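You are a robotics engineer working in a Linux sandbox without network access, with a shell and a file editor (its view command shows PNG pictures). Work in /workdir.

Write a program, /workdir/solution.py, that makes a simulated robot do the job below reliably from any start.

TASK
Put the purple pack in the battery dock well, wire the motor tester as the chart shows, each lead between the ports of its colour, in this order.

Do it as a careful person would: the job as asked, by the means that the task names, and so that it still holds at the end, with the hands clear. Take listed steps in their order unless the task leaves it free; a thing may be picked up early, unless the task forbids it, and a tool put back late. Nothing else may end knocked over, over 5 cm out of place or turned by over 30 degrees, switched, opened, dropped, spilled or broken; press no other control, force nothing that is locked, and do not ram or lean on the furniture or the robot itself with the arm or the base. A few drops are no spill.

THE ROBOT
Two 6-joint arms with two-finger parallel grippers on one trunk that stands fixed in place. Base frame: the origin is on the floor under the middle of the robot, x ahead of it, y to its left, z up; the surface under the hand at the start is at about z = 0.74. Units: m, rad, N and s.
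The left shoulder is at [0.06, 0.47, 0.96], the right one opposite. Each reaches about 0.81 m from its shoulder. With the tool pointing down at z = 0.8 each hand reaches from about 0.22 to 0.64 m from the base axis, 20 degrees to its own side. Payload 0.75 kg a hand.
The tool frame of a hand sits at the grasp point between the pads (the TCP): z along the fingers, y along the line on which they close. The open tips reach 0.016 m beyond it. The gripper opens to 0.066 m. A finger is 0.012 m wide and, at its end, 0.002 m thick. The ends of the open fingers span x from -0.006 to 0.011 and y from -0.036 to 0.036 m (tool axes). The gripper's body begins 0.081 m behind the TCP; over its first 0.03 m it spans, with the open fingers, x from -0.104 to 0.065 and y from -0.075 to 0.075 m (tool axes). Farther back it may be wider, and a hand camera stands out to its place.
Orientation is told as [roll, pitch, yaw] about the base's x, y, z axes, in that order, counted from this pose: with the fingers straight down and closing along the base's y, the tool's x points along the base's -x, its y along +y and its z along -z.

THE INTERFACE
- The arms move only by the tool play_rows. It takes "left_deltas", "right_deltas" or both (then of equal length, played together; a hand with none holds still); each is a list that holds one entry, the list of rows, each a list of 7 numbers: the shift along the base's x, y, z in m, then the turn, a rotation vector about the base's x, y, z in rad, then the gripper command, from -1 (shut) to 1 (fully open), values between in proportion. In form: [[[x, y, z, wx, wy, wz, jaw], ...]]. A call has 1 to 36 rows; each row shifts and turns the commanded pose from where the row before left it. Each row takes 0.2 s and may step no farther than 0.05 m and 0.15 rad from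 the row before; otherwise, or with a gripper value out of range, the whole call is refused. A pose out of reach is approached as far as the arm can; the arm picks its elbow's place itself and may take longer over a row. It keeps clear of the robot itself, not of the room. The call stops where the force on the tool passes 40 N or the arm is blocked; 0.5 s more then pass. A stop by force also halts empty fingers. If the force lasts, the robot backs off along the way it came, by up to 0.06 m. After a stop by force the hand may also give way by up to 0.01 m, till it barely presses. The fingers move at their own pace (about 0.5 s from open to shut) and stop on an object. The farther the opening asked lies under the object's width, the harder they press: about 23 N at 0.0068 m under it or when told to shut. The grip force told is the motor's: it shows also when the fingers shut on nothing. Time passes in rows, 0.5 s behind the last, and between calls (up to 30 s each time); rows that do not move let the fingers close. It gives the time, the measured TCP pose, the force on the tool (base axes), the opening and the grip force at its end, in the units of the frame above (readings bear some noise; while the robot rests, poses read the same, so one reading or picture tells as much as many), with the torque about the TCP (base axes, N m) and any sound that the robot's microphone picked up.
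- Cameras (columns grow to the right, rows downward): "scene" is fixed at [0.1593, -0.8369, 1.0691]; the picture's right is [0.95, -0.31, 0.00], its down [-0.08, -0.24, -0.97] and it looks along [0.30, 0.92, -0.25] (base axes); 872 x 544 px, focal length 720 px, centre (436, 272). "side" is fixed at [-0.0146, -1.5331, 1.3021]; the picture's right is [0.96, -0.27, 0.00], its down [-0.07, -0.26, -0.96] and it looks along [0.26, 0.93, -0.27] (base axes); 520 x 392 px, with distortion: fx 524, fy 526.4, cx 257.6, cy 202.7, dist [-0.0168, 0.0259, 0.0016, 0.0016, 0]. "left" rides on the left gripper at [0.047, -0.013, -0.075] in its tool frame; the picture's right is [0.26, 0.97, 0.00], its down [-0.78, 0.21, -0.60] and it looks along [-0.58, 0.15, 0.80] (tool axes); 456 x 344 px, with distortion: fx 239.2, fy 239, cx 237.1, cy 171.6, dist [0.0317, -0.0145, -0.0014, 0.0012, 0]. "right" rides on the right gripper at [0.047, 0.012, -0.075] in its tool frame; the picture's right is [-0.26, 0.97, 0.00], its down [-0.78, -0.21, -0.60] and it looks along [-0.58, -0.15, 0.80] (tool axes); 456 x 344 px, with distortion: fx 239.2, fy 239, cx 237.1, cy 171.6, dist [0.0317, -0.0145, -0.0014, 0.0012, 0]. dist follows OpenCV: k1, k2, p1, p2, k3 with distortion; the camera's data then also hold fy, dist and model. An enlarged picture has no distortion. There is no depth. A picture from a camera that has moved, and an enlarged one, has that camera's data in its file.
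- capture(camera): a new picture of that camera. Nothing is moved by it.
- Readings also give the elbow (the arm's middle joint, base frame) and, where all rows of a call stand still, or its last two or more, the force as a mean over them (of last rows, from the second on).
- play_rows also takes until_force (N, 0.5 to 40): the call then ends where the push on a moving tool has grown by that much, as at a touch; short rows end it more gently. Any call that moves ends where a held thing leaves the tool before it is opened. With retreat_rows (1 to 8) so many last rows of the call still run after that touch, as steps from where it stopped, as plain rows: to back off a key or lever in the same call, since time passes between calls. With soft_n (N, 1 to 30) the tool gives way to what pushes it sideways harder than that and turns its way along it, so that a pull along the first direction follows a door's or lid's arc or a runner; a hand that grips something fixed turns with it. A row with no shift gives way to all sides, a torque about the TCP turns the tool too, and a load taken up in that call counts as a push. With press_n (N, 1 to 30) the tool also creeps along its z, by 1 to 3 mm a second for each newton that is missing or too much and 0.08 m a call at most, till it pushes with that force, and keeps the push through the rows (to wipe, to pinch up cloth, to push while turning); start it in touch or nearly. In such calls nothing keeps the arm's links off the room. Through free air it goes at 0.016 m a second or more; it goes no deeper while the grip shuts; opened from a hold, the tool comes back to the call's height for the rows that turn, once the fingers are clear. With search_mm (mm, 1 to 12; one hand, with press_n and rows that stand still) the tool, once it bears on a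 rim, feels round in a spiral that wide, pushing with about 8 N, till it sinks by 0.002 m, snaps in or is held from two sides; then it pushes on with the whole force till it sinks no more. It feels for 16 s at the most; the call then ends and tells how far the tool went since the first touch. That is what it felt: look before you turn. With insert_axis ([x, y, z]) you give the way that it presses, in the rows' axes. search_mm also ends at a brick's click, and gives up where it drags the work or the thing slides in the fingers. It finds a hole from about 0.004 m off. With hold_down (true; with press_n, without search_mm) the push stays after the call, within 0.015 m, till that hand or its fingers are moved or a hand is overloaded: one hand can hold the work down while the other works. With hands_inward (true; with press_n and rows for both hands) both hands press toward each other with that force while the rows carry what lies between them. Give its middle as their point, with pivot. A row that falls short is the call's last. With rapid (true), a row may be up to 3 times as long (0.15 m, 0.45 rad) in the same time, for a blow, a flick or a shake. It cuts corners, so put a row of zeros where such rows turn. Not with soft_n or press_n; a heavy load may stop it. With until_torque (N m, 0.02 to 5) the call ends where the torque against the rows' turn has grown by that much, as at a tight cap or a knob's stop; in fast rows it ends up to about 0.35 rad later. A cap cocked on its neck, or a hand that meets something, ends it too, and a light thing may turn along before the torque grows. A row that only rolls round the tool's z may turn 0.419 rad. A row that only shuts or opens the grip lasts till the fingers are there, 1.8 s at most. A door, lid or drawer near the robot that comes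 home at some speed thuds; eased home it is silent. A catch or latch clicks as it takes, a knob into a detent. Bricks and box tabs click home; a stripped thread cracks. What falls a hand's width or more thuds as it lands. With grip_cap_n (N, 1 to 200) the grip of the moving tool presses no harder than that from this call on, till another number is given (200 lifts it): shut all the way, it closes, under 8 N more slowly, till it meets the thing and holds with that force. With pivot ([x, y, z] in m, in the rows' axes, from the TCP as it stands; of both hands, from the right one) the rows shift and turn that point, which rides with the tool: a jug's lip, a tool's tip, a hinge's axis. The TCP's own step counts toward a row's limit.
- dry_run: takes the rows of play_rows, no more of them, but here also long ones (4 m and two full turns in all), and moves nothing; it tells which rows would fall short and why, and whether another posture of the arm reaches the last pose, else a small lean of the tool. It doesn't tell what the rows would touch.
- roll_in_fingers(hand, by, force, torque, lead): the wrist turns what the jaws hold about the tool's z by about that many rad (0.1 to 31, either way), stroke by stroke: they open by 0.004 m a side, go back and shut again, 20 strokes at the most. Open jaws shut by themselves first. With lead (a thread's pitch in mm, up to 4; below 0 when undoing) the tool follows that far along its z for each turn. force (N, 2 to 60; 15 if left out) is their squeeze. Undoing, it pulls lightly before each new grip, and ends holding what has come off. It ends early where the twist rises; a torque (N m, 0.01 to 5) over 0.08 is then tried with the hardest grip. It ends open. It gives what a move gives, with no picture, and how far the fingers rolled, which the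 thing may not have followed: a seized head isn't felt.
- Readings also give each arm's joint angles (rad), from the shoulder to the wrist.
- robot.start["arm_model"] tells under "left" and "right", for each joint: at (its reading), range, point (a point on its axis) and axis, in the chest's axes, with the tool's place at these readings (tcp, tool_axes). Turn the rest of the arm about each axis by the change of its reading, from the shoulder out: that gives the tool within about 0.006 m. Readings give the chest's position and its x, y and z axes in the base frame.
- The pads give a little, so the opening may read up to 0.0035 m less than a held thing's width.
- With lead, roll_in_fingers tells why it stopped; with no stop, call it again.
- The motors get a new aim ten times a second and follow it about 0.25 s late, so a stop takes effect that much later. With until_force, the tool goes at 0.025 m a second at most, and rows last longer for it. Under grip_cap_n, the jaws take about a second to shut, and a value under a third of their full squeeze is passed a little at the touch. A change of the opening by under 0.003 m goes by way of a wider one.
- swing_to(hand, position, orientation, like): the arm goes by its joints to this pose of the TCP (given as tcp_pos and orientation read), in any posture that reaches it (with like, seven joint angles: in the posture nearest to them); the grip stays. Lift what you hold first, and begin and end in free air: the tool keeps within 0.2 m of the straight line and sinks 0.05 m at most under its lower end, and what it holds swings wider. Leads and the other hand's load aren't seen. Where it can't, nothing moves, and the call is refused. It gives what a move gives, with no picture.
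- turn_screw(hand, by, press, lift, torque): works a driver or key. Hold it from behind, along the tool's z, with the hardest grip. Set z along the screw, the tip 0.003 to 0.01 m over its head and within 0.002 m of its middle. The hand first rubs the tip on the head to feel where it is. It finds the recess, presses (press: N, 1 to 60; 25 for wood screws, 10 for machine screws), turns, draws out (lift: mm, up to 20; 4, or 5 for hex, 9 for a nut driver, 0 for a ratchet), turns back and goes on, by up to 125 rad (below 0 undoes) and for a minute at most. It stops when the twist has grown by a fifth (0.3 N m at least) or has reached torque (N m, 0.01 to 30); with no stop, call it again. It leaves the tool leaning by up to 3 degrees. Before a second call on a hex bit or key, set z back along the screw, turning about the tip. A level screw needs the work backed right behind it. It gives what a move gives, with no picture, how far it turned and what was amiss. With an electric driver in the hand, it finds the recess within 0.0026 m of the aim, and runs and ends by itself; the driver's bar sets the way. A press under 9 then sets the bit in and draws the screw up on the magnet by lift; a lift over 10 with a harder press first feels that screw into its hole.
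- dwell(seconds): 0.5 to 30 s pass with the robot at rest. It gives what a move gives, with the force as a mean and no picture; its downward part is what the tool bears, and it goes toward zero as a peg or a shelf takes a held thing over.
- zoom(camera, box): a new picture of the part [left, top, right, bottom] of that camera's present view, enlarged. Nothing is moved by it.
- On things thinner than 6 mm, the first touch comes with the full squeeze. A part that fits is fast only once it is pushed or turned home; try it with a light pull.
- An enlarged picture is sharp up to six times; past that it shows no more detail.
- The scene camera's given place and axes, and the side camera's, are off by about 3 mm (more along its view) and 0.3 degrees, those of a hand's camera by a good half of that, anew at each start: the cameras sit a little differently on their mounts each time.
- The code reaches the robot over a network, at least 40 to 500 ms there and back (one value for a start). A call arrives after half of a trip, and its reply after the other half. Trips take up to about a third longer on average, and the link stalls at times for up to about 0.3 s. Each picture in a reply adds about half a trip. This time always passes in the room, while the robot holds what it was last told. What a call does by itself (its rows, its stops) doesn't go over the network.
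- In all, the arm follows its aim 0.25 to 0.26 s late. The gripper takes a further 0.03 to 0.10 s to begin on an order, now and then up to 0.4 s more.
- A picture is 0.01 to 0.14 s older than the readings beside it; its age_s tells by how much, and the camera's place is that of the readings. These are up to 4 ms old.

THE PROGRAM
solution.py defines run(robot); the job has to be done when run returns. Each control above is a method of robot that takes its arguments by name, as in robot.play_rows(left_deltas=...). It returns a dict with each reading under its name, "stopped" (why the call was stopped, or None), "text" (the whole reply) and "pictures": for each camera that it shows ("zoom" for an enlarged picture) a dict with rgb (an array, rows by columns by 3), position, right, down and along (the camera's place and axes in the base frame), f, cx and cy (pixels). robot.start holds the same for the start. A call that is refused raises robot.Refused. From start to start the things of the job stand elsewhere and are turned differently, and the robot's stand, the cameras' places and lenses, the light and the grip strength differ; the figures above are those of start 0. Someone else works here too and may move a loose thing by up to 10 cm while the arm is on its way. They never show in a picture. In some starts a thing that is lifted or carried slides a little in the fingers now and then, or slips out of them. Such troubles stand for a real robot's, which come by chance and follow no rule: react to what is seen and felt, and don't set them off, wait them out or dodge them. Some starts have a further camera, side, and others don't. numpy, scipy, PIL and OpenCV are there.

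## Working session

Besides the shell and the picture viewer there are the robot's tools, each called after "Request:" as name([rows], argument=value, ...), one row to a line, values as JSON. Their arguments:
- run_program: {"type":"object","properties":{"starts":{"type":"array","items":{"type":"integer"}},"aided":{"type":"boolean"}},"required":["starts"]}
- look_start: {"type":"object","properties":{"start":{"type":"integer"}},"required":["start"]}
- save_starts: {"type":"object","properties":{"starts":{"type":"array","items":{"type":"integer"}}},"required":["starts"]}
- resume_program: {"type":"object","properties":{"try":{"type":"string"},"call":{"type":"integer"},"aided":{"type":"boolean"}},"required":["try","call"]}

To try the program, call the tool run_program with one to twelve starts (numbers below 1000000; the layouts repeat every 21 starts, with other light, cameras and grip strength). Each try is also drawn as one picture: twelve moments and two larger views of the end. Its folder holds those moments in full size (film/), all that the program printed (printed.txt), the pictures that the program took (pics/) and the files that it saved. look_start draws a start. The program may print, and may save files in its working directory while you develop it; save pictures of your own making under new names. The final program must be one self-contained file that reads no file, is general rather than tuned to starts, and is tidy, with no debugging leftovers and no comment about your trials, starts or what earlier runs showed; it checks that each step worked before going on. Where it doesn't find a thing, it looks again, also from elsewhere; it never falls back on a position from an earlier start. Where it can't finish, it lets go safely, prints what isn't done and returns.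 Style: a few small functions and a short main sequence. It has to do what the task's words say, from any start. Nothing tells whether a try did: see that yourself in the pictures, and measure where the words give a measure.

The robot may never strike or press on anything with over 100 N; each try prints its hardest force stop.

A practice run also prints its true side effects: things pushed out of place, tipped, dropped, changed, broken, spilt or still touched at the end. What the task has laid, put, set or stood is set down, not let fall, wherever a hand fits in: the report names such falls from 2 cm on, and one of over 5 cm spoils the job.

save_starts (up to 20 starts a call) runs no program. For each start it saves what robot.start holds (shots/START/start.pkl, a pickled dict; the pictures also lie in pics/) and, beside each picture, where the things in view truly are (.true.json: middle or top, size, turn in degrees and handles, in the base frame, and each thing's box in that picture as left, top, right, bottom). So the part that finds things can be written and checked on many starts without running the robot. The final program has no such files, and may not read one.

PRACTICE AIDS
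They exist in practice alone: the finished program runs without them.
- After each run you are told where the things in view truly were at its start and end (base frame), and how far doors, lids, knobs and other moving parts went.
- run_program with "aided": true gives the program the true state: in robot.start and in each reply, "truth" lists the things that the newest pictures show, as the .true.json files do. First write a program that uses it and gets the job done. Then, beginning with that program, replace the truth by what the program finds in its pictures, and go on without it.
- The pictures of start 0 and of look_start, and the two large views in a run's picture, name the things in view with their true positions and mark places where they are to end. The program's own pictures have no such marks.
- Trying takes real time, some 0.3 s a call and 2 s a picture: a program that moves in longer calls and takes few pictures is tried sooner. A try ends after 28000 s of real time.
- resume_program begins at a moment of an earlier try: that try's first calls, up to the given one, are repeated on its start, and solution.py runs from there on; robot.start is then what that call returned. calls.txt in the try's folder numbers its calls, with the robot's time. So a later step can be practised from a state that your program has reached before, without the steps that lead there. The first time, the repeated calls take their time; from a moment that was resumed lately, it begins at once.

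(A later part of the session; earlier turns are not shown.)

View /workdir/v/a.png

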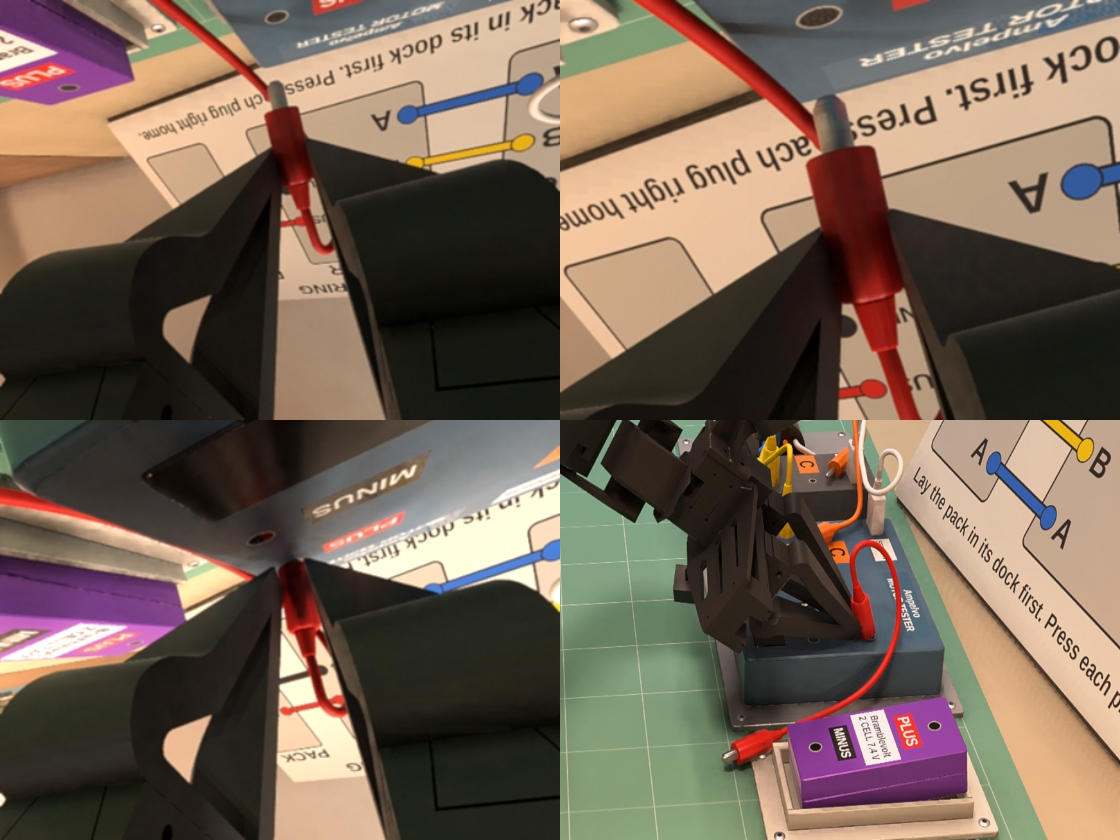

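```bash
cd /workdir/src; wc -l *.py | tail -40; cat a_geo.py d_arm.py e_plan.py
```

```text
   108 a_geo.py
   235 b_bench.py
   322 c_plug.py
   234 d_arm.py
   188 e_plan.py
   126 f_job.py
   101 g_pack.py
   396 h_leads.py
  1710 lib.py
    19 see.py
    17 t_body.py
    13 t_fb.py
    19 t_find.py
    25 t_fric.py
    17 t_fric2.py
    13 t_held.py
     5 t_lag.py
     8 t_lag2.py
    12 t_pack.py
    10 t_piv.py
    23 t_plan.py
    23 t_press.py
    11 t_quant.py
     5 t_quant2.py
    34 t_quant3.py
    29 t_shape.py
     6 t_tmp.py
    21 t_white.py
    39 tools.py
    10 x1.py
     3 x2.py
    15 x3.py
     8 x4.py
     6 x5.py
     1 x6.py
     3 x7.py
   114 z_dev.py
  3929 total
"""Lays the battery pack in its dock and wires the motor tester.

Everything is worked out in the bench frame: its origin is the middle of the dock
on the table, and its axes are those of the robot's base. The hand cameras are
located against a model of the bench, which also calibrates the arms as they go.
"""
import contextlib
import copy
import itertools
from dataclasses import dataclass, field

import cv2
import numpy as np
from scipy.spatial.transform import Rotation

MM = 1e-3
TABLE = 0.74
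X, Y, UP = np.eye(3)


class Setback(Exception):
    """A step did not work; the caller may look again and retry."""


# ---------------------------------------------------------------- geometry

def mm(*values):
    return np.array(values, float) * MM


def ramp(x, low, high):
    return np.clip((x - low) / (high - low), 0, 1)


def unit(v):
    return v / (np.linalg.norm(v, axis=-1, keepdims=True) + 1e-12)


def rot(vector):
    return Rotation.from_rotvec(vector).as_matrix()


def rotvec(R):
    return Rotation.from_matrix(R).as_rotvec()


def rot_y(a):
    c, s = np.cos(a), np.sin(a)
    return np.array([[c, 0, s], [0, 1.0, 0], [-s, 0, c]])


def rot_z(a):
    c, s = np.cos(a), np.sin(a)
    return np.array([[c, -s, 0], [s, c, 0], [0, 0, 1.0]])


FINGERS_DOWN = np.diag([-1.0, 1, -1])


def tool(heading, lean, roll=0):
    """Tool axes, from degrees. The camera faces the heading; leaning points the fingers that way."""
    return Rotation.from_euler("xyz", [roll, -lean, heading], degrees=True).as_matrix() @ FINGERS_DOWN


def frame(axis, across):
    """Axes with z along `axis` and y as near to `across` as can be."""
    x = unit(np.cross(across, axis))
    return np.stack([x, np.cross(axis, x), axis], -1)


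UPPER_ARM, FOREARM, HAND, KINK = 0.30594, 0.3, 0.1997, 0.1974


def shoulder(side):
    return np.array([0.06, -0.47 * side, 0.96])


def forward(q, side):
    """Tool pose in the base frame; side is -1 for the left arm and 1 for the right."""
    waist = rot_z(side * q[0])
    fore = waist @ rot_y(q[1] + q[2])
    R = fore @ rot_z(side * q[3]) @ rot_y(q[4]) @ rot_z(side * q[5])
    upper = (waist @ rot_y(q[1] + KINK))[:, 2]
    return shoulder(side) + UPPER_ARM * upper + FOREARM * fore[:, 2] + HAND * R[:, 2], R


def inverse(p, R, side):
    """Joint angles for the pose; what lies too far away is approached from the shoulder."""
    wrist = p - HAND * R[:, 2] - shoulder(side)
    d = np.clip(np.linalg.norm(wrist), 0.1, 0.6)
    azimuth, polar = np.arctan2(wrist[1], wrist[0]), np.arccos(unit(wrist)[2])
    upper = polar - np.arccos((UPPER_ARM**2 + d * d - FOREARM**2) / (2 * UPPER_ARM * d))
    fore = polar + np.arccos((FOREARM**2 + d * d - UPPER_ARM**2) / (2 * FOREARM * d))
    W = (rot_z(azimuth) @ rot_y(fore)).T @ R
    return np.array([side * azimuth, upper - KINK, fore - upper + KINK, side * np.arctan2(W[1, 2], W[0, 2]),
                     np.arccos(np.clip(W[2, 2], -1, 1)), side * np.arctan2(W[2, 1], -W[2, 0])])


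def difference(a, b):
    """The shift and turn that lead from pose b to pose a."""
    return np.r_[a[0] - b[0], rotvec(a[1] @ b[1].T)]


def jacobian(pose_of, x):
    here = pose_of(x)
    return np.array([difference(pose_of(x + step), here) for step in np.eye(len(x)) * 1e-6]).T / 1e-6


# ---------------------------------------------------------------- the arms

LOWEST = np.array([-3.0, -1.7, 0.42, -2.9, 0.17, -3.0])
HIGHEST = np.array([3.0, 1.2, 3.0, 2.9, 2.1, 3.0])
STIFFNESS = np.array([43, 265, 227, 10.4, 37.1, 10.4])
PAD = mm(3.5, 0, 10.4)
FULL_OPENING = 66 * MM
# A finger's cross sections, from its tip up: z, least x, greatest x and thickness.
FINGER = mm((16.5, -1.5, 8.5, 2), (-20, -22.5, 16, 19), (-38, -29, 26, 30), (-70, -27, 22, 40))


def sag(q):
    """By how much the joints hang below their command."""
    hand, fore = (rot_y(q[1] + q[2]) @ rot_z(q[3]) @ rot_y(q[4]))[0, 2], np.sin(q[1] + q[2])
    return mm(0, -16 * np.sin(q[1] + KINK) - 11.5 * fore - hand, -9 * fore - 2 * hand, 0, 2 * np.cos(q[3]) * hand, 0)


def slack(load):
    """By how much friction makes the joints trail their command."""
    return mm(4.5, 6.4, 8, 3, 3.5, 5) + [0, 0.3, 0, 0, 0, 0] * np.abs(load)


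def finger_sections(gap, side):
    return np.array([[(x, side * (gap / 2 + y), z) for x, y in ((x0, 0), (x1, 0), (x1, thick), (x0, thick))]
                     for z, x0, x1, thick in FINGER])


def mask_fingers(view, gap):
    for side in (-1, 1):
        sections = finger_sections(gap - 1.2 * MM, side)
        for pair in zip(sections, sections[1:]):
            hull = cv2.convexHull(np.int32(view.pixel(np.concatenate(pair))))
            cv2.fillConvexPoly(view.free, hull, 0)
            cv2.polylines(view.free, [hull], True, 0, 4)


class Arm:
    """One arm, moved in the bench frame.

    `errors` is estimated from the pictures: the six joints' offsets, the camera's shift
    and turn on its mount, and the base's place in the bench frame.
    """

    def __init__(self, robot, name, origin):
        self.robot, self.name, self.side = robot, name, -1 if name == "left" else 1
        self.errors = np.r_[np.zeros(12), -origin]
        self.covariance = np.diag(np.repeat([0.01, 0.04, 0.0025, 0.003, 0.007], 3)**2)
        self.opening, self.held, self.parked = FULL_OPENING, None, False
        self.trail, self.heard, self.fixes = np.zeros((2, 6)), set(), 0
        self.lens = robot.start["pictures"][name]
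        self.read(robot.start)
        self.last_seen = self.q
        self.take_command()

    def take_command(self):
        """Sets the commanded pose outright, as the rows only ever tell changes of it."""
        self.load = sag(self.q)
        self.command, self.ways = self.q + self.load, np.zeros(6)
        p, R = self.aim = self.nominal(self.command)
        angles = Rotation.from_matrix(R @ FINGERS_DOWN).as_euler("xyz")
        with contextlib.suppress(self.robot.Refused):
            self.read(self.robot.swing_to(hand=self.name, position=p.tolist(), orientation=angles.tolist(),
                                          like=np.insert(self.command, 2, 0).tolist()))

    def read(self, reply):
        """Takes the readings over; the tool's pose refines the rounded joint angles."""
        self.reply, self.gap = reply, reply[self.name + "_finger_gap"]
        self.heard |= {word for word in ("snap", "pop") if word in str(reply.get("heard"))}
        q = np.delete(reply[self.name + "_joint angles"], 2)
        R = Rotation.from_euler("xyz", reply[self.name + "_orientation"]).as_matrix() @ FINGERS_DOWN
        weight = np.repeat([10, 2.5], 3)
        J = jacobian(self.nominal, q) * weight[:, None]
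        miss = difference((np.array(reply[self.name + "_tcp_pos"]), R), self.nominal(q)) * weight
        self.q = q + np.linalg.solve(J.T @ J + np.eye(6), J.T @ miss)

    def nominal(self, q):
        return forward(q, self.side)

    def pose(self, at=PAD, q=None, errors=None):
        """Where the point `at` of the tool truly is, and the tool's axes."""
        errors = self.errors if errors is None else errors
        p, R = self.nominal((self.q if q is None else q) + errors[:6])
        return p + errors[12:] + R @ at, R

    def solve(self, p, R, at=PAD):
        q = inverse(p - R @ at - self.errors[12:], R, self.side)
        return np.clip(q - self.errors[:6], LOWEST, HIGHEST)

    def look(self, close=False, calibrate=True):
        """A picture from the hand's camera, placed in the bench frame; `close` enlarges the fingertips."""
        size = np.array(self.lens["rgb"].shape[1::-1] * 2, float)
        box = size * ([0.25, 0.08, 0.75, 0.58] if close else [0, 0, 1, 1])
        view = View(self.robot.zoom(camera=self.name, box=box.tolist())["pictures"]["zoom"])
        told = view.within(*self.nominal(self.q))

        def camera(errors):
            p, R = self.pose(told.p + errors[6:9], errors=errors)
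            return p, R @ rot(errors[9:12]) @ told.R

        view.p, view.R = camera(self.errors)
        mask_fingers(view.within(*self.pose(np.zeros(3))), self.gap)
        view.located = calibrate and self.calibrate(view, jacobian(camera, self.errors))
        view.p, view.R = camera(self.errors)
        view.hand, view.tool = self.name, self.pose(np.zeros(3))
        return view

    def calibrate(self, view, H):
        """One Kalman step on the errors, from where the bench appears in the view."""
        self.covariance[:6, :6] += np.eye(6) * 0.0012**2 * np.clip(np.abs(self.q - self.last_seen).max(), 0.1, 1)
        self.last_seen = self.q
        noise = np.diag(np.repeat([0.0003, 0.001], 3)**2)
        S = H @ self.covariance @ H.T + noise
        score, p, R, covariance = locate(view, BENCH, SOLIDS, 2 * S)
        if score < (25 if self.fixes < 3 else 10):
            return False
        self.fixes += 1
        gain = self.covariance @ H.T @ np.linalg.inv(S)
        left = np.linalg.inv(np.linalg.inv(covariance + noise) + np.linalg.inv(S))
        self.errors = self.errors + gain @ difference((p, R), (view.p, view.R))
        self.covariance = self.covariance - gain @ (S - left) @ gain.T
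        return True

    def send(self, commands, rest=0, **options):
        """Plays the joint commands as rows."""
        rows, jaw = [], float(2 * self.opening / FULL_OPENING - 1)
        for self.command in commands:
            step = difference(self.nominal(self.command), self.aim)
            count = int(max(np.linalg.norm(step[:3]) / 0.049, np.linalg.norm(step[3:]) / 0.149)) + 1
            step = np.round(step / count, 4)
            rows += [[*step.tolist(), jaw]] * count
            self.aim = self.aim[0] + count * step[:3], rot(count * step[3:]) @ self.aim[1]
        rows += [[0, 0, 0, 0, 0, 0, jaw]] * rest
        for first in range(0, len(rows), 36):
            self.read(self.robot.play_rows(**{self.name + "_deltas": [rows[first:first + 36]]}, **options))
            stop = self.reply["stopped"]
            if stop:
                self.take_command()
                raise Setback(stop)

    def grip(self, opening, **options):
        self.opening = opening
        self.send([], 1, **options)

    def path(self, start, p, R, at, speed):
        """Joint angles that take the point `at` along a straight line, while the wrist turns joint by joint."""
        goal = self.solve(p, R, at)
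        a, b = self.pose(at, start)[0], self.pose(at, goal)[0]
        n = int(max(np.linalg.norm(b - a) / 0.04, np.abs(goal - start).max() / 0.13) / speed) + 1
        path = []
        for t in np.r_[0.35, 1:n, n - 0.35, n] / n if n > 1 else [1]:
            between = start + (goal - start) * t
            q = self.solve(a + (b - a) * t, self.pose(at, between)[1], at)
            path.append(q if np.abs(q - between).max() < 0.7 else between)
        return path

    def follow(self, path, at=PAD, push=None):
        """Leads the joints by their sag and friction, and by what a downward push (N) takes.

        In free air, with no push given, it learns how far each joint trails either way.
        """
        lag, commands = self.command - path[0] - self.load, []
        for a, b in zip(path, path[1:]):
            self.load, way = sag(b), np.sign(np.round(b - a, 5))
            if push:
                self.load = self.load - push * jacobian(lambda q: self.pose(at, q), b)[2] / STIFFNESS
            edges = self.trail + np.outer([-1, 1], slack(self.load))
            middle, band = edges.mean(0), (edges[1] - edges[0]) / 2
            lag = middle + np.where(way != 0, way * band, np.clip(lag - middle, -0.7 * band, 0.7 * band))
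            self.ways = np.where(way != 0, way, self.ways)
            commands.append(b + self.load + lag)
        self.send(commands)
        if push is None:
            short, far = (path[-1] - self.q) * [1, 1, 1, 0, 0, 0], np.abs(path[-1] - path[0]).max() > 0.1
            gain = np.where(way == [[-1], [1]], 0.6, 0.4 * far * (way != 0))
            limit = 0.4 * slack(self.load) + 0.004
            self.trail = np.clip(self.trail + gain * short, -limit, limit)

    def move(self, *poses, at=PAD, speed=1.0):
        """Takes the point `at` of the tool through the poses."""
        path, self.parked = [self.q], False
        for p, R in poses:
            path += self.path(path[-1], p, R, at, speed)
        self.follow(path, at)
        if np.linalg.norm(difference(self.nominal(self.q), self.nominal(path[-1])) * np.repeat([1, 0.25], 3)) > 0.018:
            self.take_command()

    def nudge(self, p, R, at=PAD, push=None):
        """A small step toward the pose. The big joints turn back only where that is worth their uncertain play."""
        weight, plans = np.array([1, 1, 0.6, 0.03, 0.03, 0.03]), []
        J = jacobian(lambda q: self.pose(at, q), self.q) * weight[:, None]
        miss = difference((p, R), self.pose(at)) * weight
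        for moving in itertools.product((0, 1), (0, 1), (0, 1), [1], [1], [1]):
            step = np.linalg.solve((J * moving).T @ (J * moving) + np.eye(6) * 0.005**2, (J * moving).T @ miss)
            step *= np.abs(step) > 4e-4
            doubt = slack(self.load) * np.where(step * self.ways > 0, 0.04, 0.2) * (step != 0)
            plans.append((np.sum((J @ step - miss)**2) + np.sum((J * doubt)**2), step))
        self.follow([self.q, self.q + min(plans, key=lambda plan: plan[0])[1]], at, push)

    def settle(self, p, R, at=PAD, tolerance=MM, tries=4, push=None):
        for _ in range(tries):
            if np.linalg.norm((self.pose(at)[0] - p) * [1, 1, 0.6]) > tolerance:
                self.nudge(p, R, at, push)

    def shift(self, p, at):
        """Takes the point `at` to p and leaves the commanded orientation alone; exact while no joint turns back."""
        self.send([inverse(self.aim[0] + p - self.pose(at)[0], self.aim[1], self.side)])

    def descend(self, p, R, at):
        """Comes down to the pose on a slope, along which each joint keeps turning one way."""
        outward = unit((p - self.errors[12:] - shoulder(self.side)) * [1, 1, 0])
        slope = [(p + (outward + self.side * np.cross(UP, outward)) * aside + UP * height, R)
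                 for aside, height in mm((4.5, 11), (2.6, 6), (1.3, 3.5), (0.4, 1.5), (0, 0))]
        self.move(*slope[:2], at=at, speed=0.5)
        for point, _ in slope[2:]:
            self.shift(point, at)

    def back_off(self, distance):
        p, R = self.pose()
        self.move((p - R[:, 2] * distance, R), speed=0.5)

    def lift(self, height):
        p, R = self.pose()
        self.move((p + UP * height, R), speed=0.5)

    def touch_down(self):
        """Lowers the hand till something bears it."""
        for _ in range(45):
            p, R = self.pose()
            self.nudge(p - UP * 5 * MM, R, push=1)
            if self.pose()[0][2] > p[2] - MM:
                break
        self.nudge(*self.pose(), push=0)


# ---------------------------------------------------------------- planning

@dataclass
class Port:
    name: str
    colour: str
    p: np.ndarray
    filled: bool = False

    @property
    def seat(self):
        """The pose of a plug that is right home."""
        return Plug(self.colour, self.p + UP * FRONT, frame(-UP, Y))


@dataclass(order=True)
class Option:
    """A pose of an arm's pads; lower costs are better."""
    cost: float
    arm: Arm = field(compare=False, default=None)
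    p: np.ndarray = field(compare=False, default=None)
    R: np.ndarray = field(compare=False, default=None)


def block(x, y, z, pitch=16):
    return np.array(list(itertools.product(*(np.linspace(a, b, (b - a) // pitch + 2) for a, b in (x, y, z))))) * MM


def hand_points(gap, side):
    """Points on the fingers, the gripper's body and its two cameras, from the pads."""
    parts = [block((-36, 33), (-75, 75), (-96, -81), 24), block((-30, 30), (-30, 30), (-200, -130), 40),
             block((41, 65), (-12, 12), (-91, -67)) + [0, 13 * MM * side, 0],
             mm(*[(x, y, z) for x, z in ((-103, -95), (-113, -117), (-75, -100), (-50, -105)) for y in (-22, 0, 22)])]
    for sections in (finger_sections(gap, -1), finger_sections(gap, 1)):
        parts += [a + (b - a) * t for a, b in zip(sections, sections[1:]) for t in (0, 0.25, 0.5, 0.75)]
    return np.concatenate(parts) - PAD


def strain(q):
    """How near joint angles come to a stretched arm, a straight wrist or a limit."""
    easy, hard = np.array([0.8, 0.5, -1.8, -2.2, -2.5]), np.array([0.5, 0.2, -2.08, -2.85, -2.95])
    shares = (easy - [q[2], q[4], -q[4], -abs(q[3]), -abs(q[5])]) / (easy - hard)
    return np.inf if shares.max() > 1 else 2 * (np.maximum(shares, 0)**2).sum()


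def crowding(bench, options, gap):
    """How near the hand comes to the table, the chart or an obstacle, for each of the options."""
    local = hand_points(gap, options[0].arm.side)
    points = np.array([option.p + local @ option.R.T for option in options], np.float32)
    room = np.minimum(points[..., 2], 0.85 * (bench.depth - points[..., 0]) + 0.5 * points[..., 2])
    for box in np.float32(bench.obstacles):
        outside = np.maximum(box[0::2] - points, points - box[1::2])
        room = np.minimum(room, np.linalg.norm(np.maximum(outside, 0), axis=2) + np.minimum(outside.max(2), 0))
    lever = np.linalg.norm(local, axis=1)
    least = (room / lever)[:, lever > 25 * MM].min(1)
    return np.where((least < 0.04) | (room.min(1) < -0.5 * MM), np.inf, 2 * ramp(least, 0.2, 0.04)**2)


def best(bench, options, gap):
    """The option of one arm that costs least, with strain and crowding counted in."""
    options = [Option(o.cost + strain(o.arm.solve(o.p, o.R)), o.arm, o.p, o.R) for o in options if o.R[2, 2] < -0.4]
    options = sorted(o for o in options if o.cost < np.inf)[:150]
    if options:
        for option, extra in zip(options, crowding(bench, options, gap)):
            option.cost += extra
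    return min(options, default=Option(np.inf))


def needed(option, what):
    if option.cost == np.inf:
        raise Setback("no pose " + what)
    return option


def plan_view(bench, arm, target, distance, heading, lean):
    """A pose from which the camera sees the target beyond the fingertips."""
    options, ahead = [], np.array([-0.1 * distance, 0, distance])
    for spin, more, roll in itertools.product((0, -25, 25, -50, 50, -90, 90), (0, -15, 15, -30, 30), (0, -15, 15, -30, 30)):
        R = tool(heading + spin, lean + more, roll)
        options.append(Option(abs(spin) / 50 + abs(more) / 30 + abs(roll) / 30, arm, target - R @ ahead, R))
    return best(bench, options, FULL_OPENING)


def opening_for(plug):
    return 2 * plug.size[1] + 10 * MM


def plan_grasp(bench, arm, plug, loyalty=0):
    """The fingers close across the body, at a slant that spares the pivoting if there is room for that.

    Otherwise they take the plug near their tips, since it slides deeper as it is pivoted.
    """
    options, tips = [], np.concatenate([finger_sections(opening_for(plug), side)[0] for side in (-1, 1)]) - PAD
    rolls = [(side + roll, abs(roll) / 12) for side in (0, 180) for roll in (-16, -8, 0, 8, 16)]
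    rolls += [(side + roll, 1 + abs(roll) / 40) for side in (90, 270) for roll in (-36, -24, -12, 0, 12, 24, 36)]
    for roll, penalty in rolls if plug.keyed else [(roll, 0) for roll in range(0, 360, 10)]:
        for slant in (40, 46, 52, 70, 80, 90, 100, 110, 120, 130):
            R = plug.R @ rot_z(np.radians(roll)) @ rot_y(-np.radians(slant))
            shallow = (slant > 60) * (2.5 if plug.keyed else 1.2) * MM
            p = plug.p - shallow * R[:, 2]
            points = p + tips @ R.T
            lift = max(0, (ground(points, bench.solids) - points[:, 2]).max() + 0.4 * MM)
            cost = abs(slant - 46) / 40 if slant < 60 else 1.2 + ramp(slant, 90, 130)
            cost += loyalty and loyalty * np.linalg.norm(rotvec(R @ arm.pose()[1].T))
            if lift + shallow < 4.6 * MM:
                options.append(Option(cost + penalty + 2 * R[2, 1]**2 + (lift / 0.005)**2, arm, p + UP * lift, R))
    return best(bench, options, opening_for(plug))


def heading_of(R):
    return np.degrees(np.arctan2(-R[0, 1], R[1, 1]))


def plan_insertion(bench, arm, port, held=None):
    held, options = held or Plug(port.colour, PAD, rot_y(np.radians(48))), []
    for spin in (0, 180) if held.keyed else range(-80, 90, 10):
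        R = tool(spin, 0) @ held.R.T
        options.append(Option((heading_of(R) / 60)**2, arm, port.seat.p + R @ (PAD - held.p), R))
    return best(bench, options, 20 * MM)


def plan_release(bench, arm, held, spots, azimuth):
    """A pose that lays the held plug on one of the spots (cost, place), pointing about that way."""
    options = []
    for (cost, spot), spin, dip in itertools.product(spots, range(-150, 181, 30), (0, 15, 30, 45, 60)):
        axis = direction(azimuth + np.radians(spin), np.radians(dip))
        R = frame(axis, np.cross(axis, UP)) @ rot_y(-np.radians(held.slant))
        p = spot + UP * max(12 * MM, 5 * MM - held.size[2] * axis[2]) + R @ (PAD - held.p)
        options.append(Option(cost + abs(spin) / 90 + (dip / 35)**2, arm, p, R))
    return best(bench, options, opening_for(held))


EDGE_BEFORE, EDGE_AFTER = mm(-11.5, 0, 30), mm(-9.3, 0, 1.5)


def plan_pivot(bench, arm, anchor):
    """The pose in which the edge of a box has pushed the held plug's tail up against the fingers."""
    edges = [(mm(-63, y, 34), 0) for y in (100, 120, 140, 160, 180, 200, 295)]
    edges += [(bench.pack[0] + mm(-47.5, 0, 25), 0), (bench.pack[0] + mm(-15, -23, 25), 90)]
    options = []
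    for (point, heading), lean, roll in itertools.product(edges, (-5, 5, 12, 20), (-20, -10, 0, 10, 20)):
        R = tool(heading, lean, roll)
        pull = 0 if anchor is None else (max(np.linalg.norm(point - anchor) - 0.11, 0) / 0.035)**2
        cost = ((lean - 5) / 15)**2 + (roll / 12)**2 + pull + (point[2] < TOP)
        options.append(Option(cost, arm, point - R @ (EDGE_AFTER + mm(0, 0, 5) - PAD), R))
    return best(bench, options, 12 * MM)


DOCKED = mm(0, 0, 4), np.eye(3)
BESIDE_DOCK = mm(20, -110, 0)
PACK_LIFT = 24 * MM


def pack_grips():
    """Costs and poses of the pads in the pack's frame; the fingertips stay above the dock's walls."""
    for heading, lean, along in itertools.product((0, 180), range(-32, 45, 8), (-12, 0, 12)):
        R = tool(heading, lean)
        depth = ((finger_sections(0, 1)[0] - PAD) @ R[2]).min()
        yield (lean / 45)**2 + abs(along) / 20, mm(along, 0, 14.5) - UP * depth, R


def plan_carry(bench, arm, start, goal):
    """The cheapest way to carry the pack level from one pose to the other: cost, grip and the pack's poses."""
    plans = [(np.inf, None, None)]
    yaw = np.arctan2(start[1][1, 0], start[1][0, 0])
    turn = rotvec(goal[1] @ rot_z(-yaw))[2]
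    for angle in (turn, turn - 2 * np.pi * np.sign(turn)):
        steps = np.linspace(0, 1, int(abs(angle) / 0.4) + 3)
        way = [(np.r_[start[0][:2] + (goal[0] - start[0])[:2] * t, PACK_LIFT], rot_z(yaw + angle * t)) for t in steps]
        for cost, pad, axes in pack_grips():
            options = [Option(0, arm, p + R @ pad, R @ axes) for p, R in (start, *way, goal)]
            joints = np.array([arm.solve(option.p, option.R) for option in options])
            cost += max(map(strain, joints)) + abs(angle) / 6
            if cost < min(plan[0] for plan in plans) and np.abs(np.diff(joints, axis=0)).max() < 1.2:
                plans.append((cost + crowding(bench, options, FULL_OPENING).max(), (pad, axes), way))
    return min(plans, key=lambda plan: plan[0])


def plan_pack(bench, arm, pose):
    """Grip, way and goal of the pack's next move: into the dock, or to where it can be gripped better."""
    plans = [(*plan_carry(bench, arm, pose, DOCKED), DOCKED)]
    for yaw in np.radians([0, 40, -40, 80, -80]) if plans[0][0] > 2.5 else []:
        halt = BESIDE_DOCK, rot_z(yaw)
        cost, grip, way = plan_carry(bench, arm, pose, halt)
        plans.append((cost + plan_carry(bench, arm, halt, DOCKED)[0] + 0.5, grip, way, halt))
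    return min(plans, key=lambda plan: plan[0])
```

```bash
cd /workdir/src; cat f_job.py g_pack.py
```

```text
# ---------------------------------------------------------------- the job's state

# A keep-out zone for whatever stands beyond the mat's left end.
BEYOND = mm(-130, 0, 525, 900, 0, 45)
# The tester's display; the dock, the tester's lettering, the rims of the base plates and the chart's foot.
LOOKALIKES = dict(black=mm((-58, -34, 86, 166, 34, 34)),
                  white=mm((-68, 68, -42, 42, 0, 16), (38, 58, 100, 168, 34, 34), (-75, -64, 66, 241, 3, 3),
                           (-75, -64, 256, 419, 3, 3), *[(95, 150, y, y + 100, 0, 0) for y in range(0, 600, 100)]))


class Bench:
    """The arms, and what is known of the things on the bench."""

    def __init__(self, arms):
        self.arms, self.pack, self.depth = arms, None, 0.1
        self.overview, self.rng = [], np.random.default_rng(0)
        self.workers, self.hint, self.misses, self.failures = {}, None, [], 0
        self.leads = {colour: [Port("motor", colour, mm(x, 282, 34)), Port("tester", colour, mm(x, 212, 34))]
                      for colour, x in PORT_ROW.items()}
        self.leads["white"].reverse()
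        for colour, x in SUPPLY_ROW.items():
            self.leads[colour] = [Port("tester", colour, mm(x, 92, 34)), Port("pack", colour, mm(35 * np.sign(x), 0, 29))]

    def note_docked(self, p, R):
        self.pack, self.depth = (p, R), 0.1
        for colour, x in SUPPLY_ROW.items():
            self.leads[colour][1].p[:2] = (p + R @ mm(35 * np.sign(x), 0, 25))[:2]

    @property
    def ports(self):
        return [port for ports in self.leads.values() for port in ports]

    @property
    def missing(self):
        return [port for port in self.ports if not port.filled]

    @property
    def popped(self):
        """Whether a plug has been heard to come out."""
        return any("pop" in arm.heard for arm in self.arms)

    @property
    def solids(self):
        return np.vstack([SOLIDS, mm(-48, 48, -23.5, 23.5, 0, 28.5)]) if self.pack else SOLIDS

    @property
    def obstacles(self):
        """The solids, the plugs that are in, and the loops of the finished leads."""
        boxes = [*self.solids, BEYOND]
        for ports in self.leads.values():
            points = np.array([port.p for port in ports if port.filled])
            if len(points):
                low, high = points.min(0) - mm(7, 7, 0), points.max(0) + mm(7, 7, 40 * len(points))
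                boxes.append(np.c_[low, high].ravel())
        return np.array(boxes)

    def lookalikes(self, colour):
        """The corners of the fixed things that might be taken for a plug of this colour."""
        boxes = [mm(-27, 27, 312, 407, 0, 52), mm(-58, 58, -32, 32, 0, 29), BEYOND]
        if colour in PORT_ROW:
            boxes += [mm(PORT_ROW[colour] - 10, PORT_ROW[colour] + 10, y - 16, y + 16, 34, 34) for y in (187, 307)]
        else:
            boxes += [mm(SUPPLY_ROW[colour] - 9, SUPPLY_ROW[colour] + 9, 102, 134, 34, 34)]
        return [corners(box) for box in (*boxes, *LOOKALIKES.get(colour, ()))]

    def anchor(self, colour):
        """Where the cable leaves the lead's plug that is in, if one is."""
        return next((port.seat.p - UP * TAIL for port in self.leads[colour] if port.filled), None)

    def loose_plugs(self, views, colour, centre, reach):
        """The plugs that the views show near the centre, but for those that are in."""
        region = np.repeat(centre[:2], 2) + reach * np.array([-1, 1, -1, 1])
        seats = [port.seat.p for port in self.leads[colour] if port.filled]
        plugs = find_plugs(views, colour, self.solids, self.lookalikes(colour), region)
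        return [plug for plug in plugs if all(np.linalg.norm(plug.p - seat - UP * 0.01) > 0.03 for seat in seats)]


def travel(bench, arm, p, R, at=PAD, least=0.06):
    """Parks the other arm, then goes to the pose, crossing over no lower than is safe."""
    for other in bench.arms:
        if other is not arm:
            park(bench, other)
    cross(bench, arm, p, R, at, least)


def cross(bench, arm, p, R, at, least):
    here, axes = arm.pose(at)
    for height in np.arange(least, 0.25, 0.025):
        rise, fall = ((np.r_[point[:2], max(point[2], height)], turn) for point, turn in ((here, axes), (p, R)))
        way = arm.path(arm.solve(*rise, at), *fall, at, 0.5)
        if crowding(bench, [Option(0, arm, *arm.pose(PAD, q)) for q in way], max(arm.opening, arm.gap)).max() < 1.5:
            break
    stops = [pose for pose, end in ((rise, here), (fall, p)) if pose[0][2] > end[2] + 5 * MM]
    arm.move(*stops, (p, R), at=at)


def park(bench, arm):
    if not arm.parked:
        cross(bench, arm, np.array([0.27, -0.36 * arm.side, 1.02]) + arm.errors[12:], tool(0, 0), PAD, 0.15)
        arm.parked = True


def look_at(bench, arm, target, distance, heading, lean):
    pose = needed(plan_view(bench, arm, target, distance, heading, lean), "to look from")
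    arm.opening = FULL_OPENING
    travel(bench, arm, pose.p, pose.R)
    return arm.look()


# Where each hand looks to cover its half of the bench: x, y, distance, heading and lean.
SURVEY = dict(left=[(-60, 250, 220, -10, 0), (-30, 250, 120, 5, 42), (-170, 110, 190, -40, 0), (-170, 260, 200, -90, -10),
                    (-170, 440, 210, -90, -10), (-160, 380, 190, 60, -20)],
              right=[(-60, 40, 220, 10, 0), (-30, 50, 120, 0, 42), (-170, 50, 200, 80, -10), (-170, -130, 210, 90, -10),
                     (20, -120, 200, 20, 0)])


def survey(bench, arm):
    """Takes the overview of one half, each time from other places; the pictures also calibrate the arm."""
    spots = SURVEY[arm.name] + (arm.fixes > 0) * bench.rng.uniform(-1, 1, 5) * [40, 40, 20, 35, 8]
    views = [look_at(bench, arm, mm(x, y, 0), distance * MM, heading, lean) for x, y, distance, heading, lean in spots]
    if sum(view.located for view in views) < 2:
        raise Setback("the bench cannot be made out")
    bench.overview = [view for view in bench.overview if view.hand != arm.name] + views
    return views


# ---------------------------------------------------------------- docking the pack

def sight_pack(bench, arm, views):
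    """The pack's pose, from a new view aimed at the place where these views show it."""
    score, pose = max(map(find_pack, views), key=lambda found: found[0])
    for heading in (20, 80, -30) if score else ():
        bench.depth = max(0.1, pose[0][0] + 0.055)
        score, seen = find_pack(look_at(bench, arm, pose[0] + UP * 0.025, 0.13, heading, 5))
        if score > 40 and np.linalg.norm(seen[0] - pose[0]) < 0.03:
            return seen
        pose = seen or pose
    raise Setback("the pack is not in sight")


def track_pack(view, pose):
    score, pose = fit_pack(view, pose, np.r_[mm(2, 2, 2), 0.03, 0.05, 0.03])
    if score < 22:
        raise Setback("the pack is not where it was")
    return pose


def is_docked(pose):
    miss = difference(pose, DOCKED)
    return bool(np.all(np.abs(miss) < np.r_[mm(4, 4, 3), 0.07, 0.05, 0.07]))


def check_pack_grip(arm):
    if not 42 * MM < arm.gap < 49 * MM:
        raise Setback("the pack is not between the fingers")


def grasp_pack(bench, arm, pose, pad, axes):
    arm.opening = FULL_OPENING
    for height in (0.065, 0.025):
        travel(bench, arm, pose[0] + pose[1] @ pad + UP * height, pose[1] @ axes, least=height)
        pose = track_pack(arm.look(), pose)
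    p, R = pose[0] + pose[1] @ pad, pose[1] @ axes
    arm.move((p + UP * 5 * MM, R), speed=0.4)
    arm.nudge(p, R)
    arm.settle(p, R, tolerance=1.2 * MM)
    arm.grip(0, grip_cap_n=200)
    check_pack_grip(arm)


def lower_pack(arm, goal, pad, axes):
    """Measures the pack in the fingers and lowers it till it stands on the goal; off a rim it lifts and tries anew."""
    at, turn = PAD - axes.T @ pad, axes.T
    for shift in mm((0, 0, 0), (0, 0, 0), (1.5, 0, 0), (-1.5, 0, 0), (0, 1.5, 0), (0, -1.5, 0)):
        check_pack_grip(arm)
        pose = track_pack(arm.look(), (arm.pose(at)[0], arm.pose()[1] @ turn))
        p, R = arm.pose(np.zeros(3))
        at, turn = R.T @ (pose[0] - p), R.T @ pose[1]
        p, R = goal[0] + shift, goal[1] @ turn.T
        arm.descend(p + UP * 13.5 * MM, R, at)
        arm.shift(p + UP * 9 * MM, at)
        for height, push in ((5, 0.5), (1, 0.5), (-1, 1), (-2, 2)):
            arm.nudge(p + UP * max(height * MM, arm.pose(at)[0][2] - p[2] - 5 * MM), R, at, push)
        if arm.pose(at)[0][2] < p[2] + 2.5 * MM:
            return
        arm.move((p + UP * 19 * MM, R), at=at, speed=0.3)
    raise Setback("the pack does not go down")


def release_pack(arm):
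    arm.nudge(*arm.pose(), push=0)
    arm.grip(FULL_OPENING)
    arm.lift(0.05)


def move_pack(bench, arm, pose):
    cost, grip, way, goal = plan_pack(bench, arm, pose)
    if cost == np.inf:
        raise Setback("no way to carry the pack")
    grasp_pack(bench, arm, pose, *grip)
    arm.move(*[(p + R @ grip[0], R @ grip[1]) for p, R in way], speed=0.7)
    lower_pack(arm, goal, *grip)
    release_pack(arm)
    return arm.look()


def dock_pack(bench):
    """Moves the pack till it is seen to lie in the dock."""
    arm = bench.arms[1]
    views = survey(bench, arm)
    for _ in range(4):
        pose = sight_pack(bench, arm, views)
        if is_docked(pose):
            bench.hint = None
            return bench.note_docked(*pose)
        views = [move_pack(bench, arm, pose)]
    raise Setback("the pack does not come to lie in the dock")


def check_docked(bench, arm):
    """Measures the pack anew, as it has some play in the dock."""
    pose = track_pack(look_at(bench, arm, mm(0, 0, 29), 0.11, bench.rng.uniform(-20, 20), 10), bench.pack)
    if not is_docked(pose):
        raise Setback("the pack is not seen in its dock")
    bench.note_docked(*pose)
```

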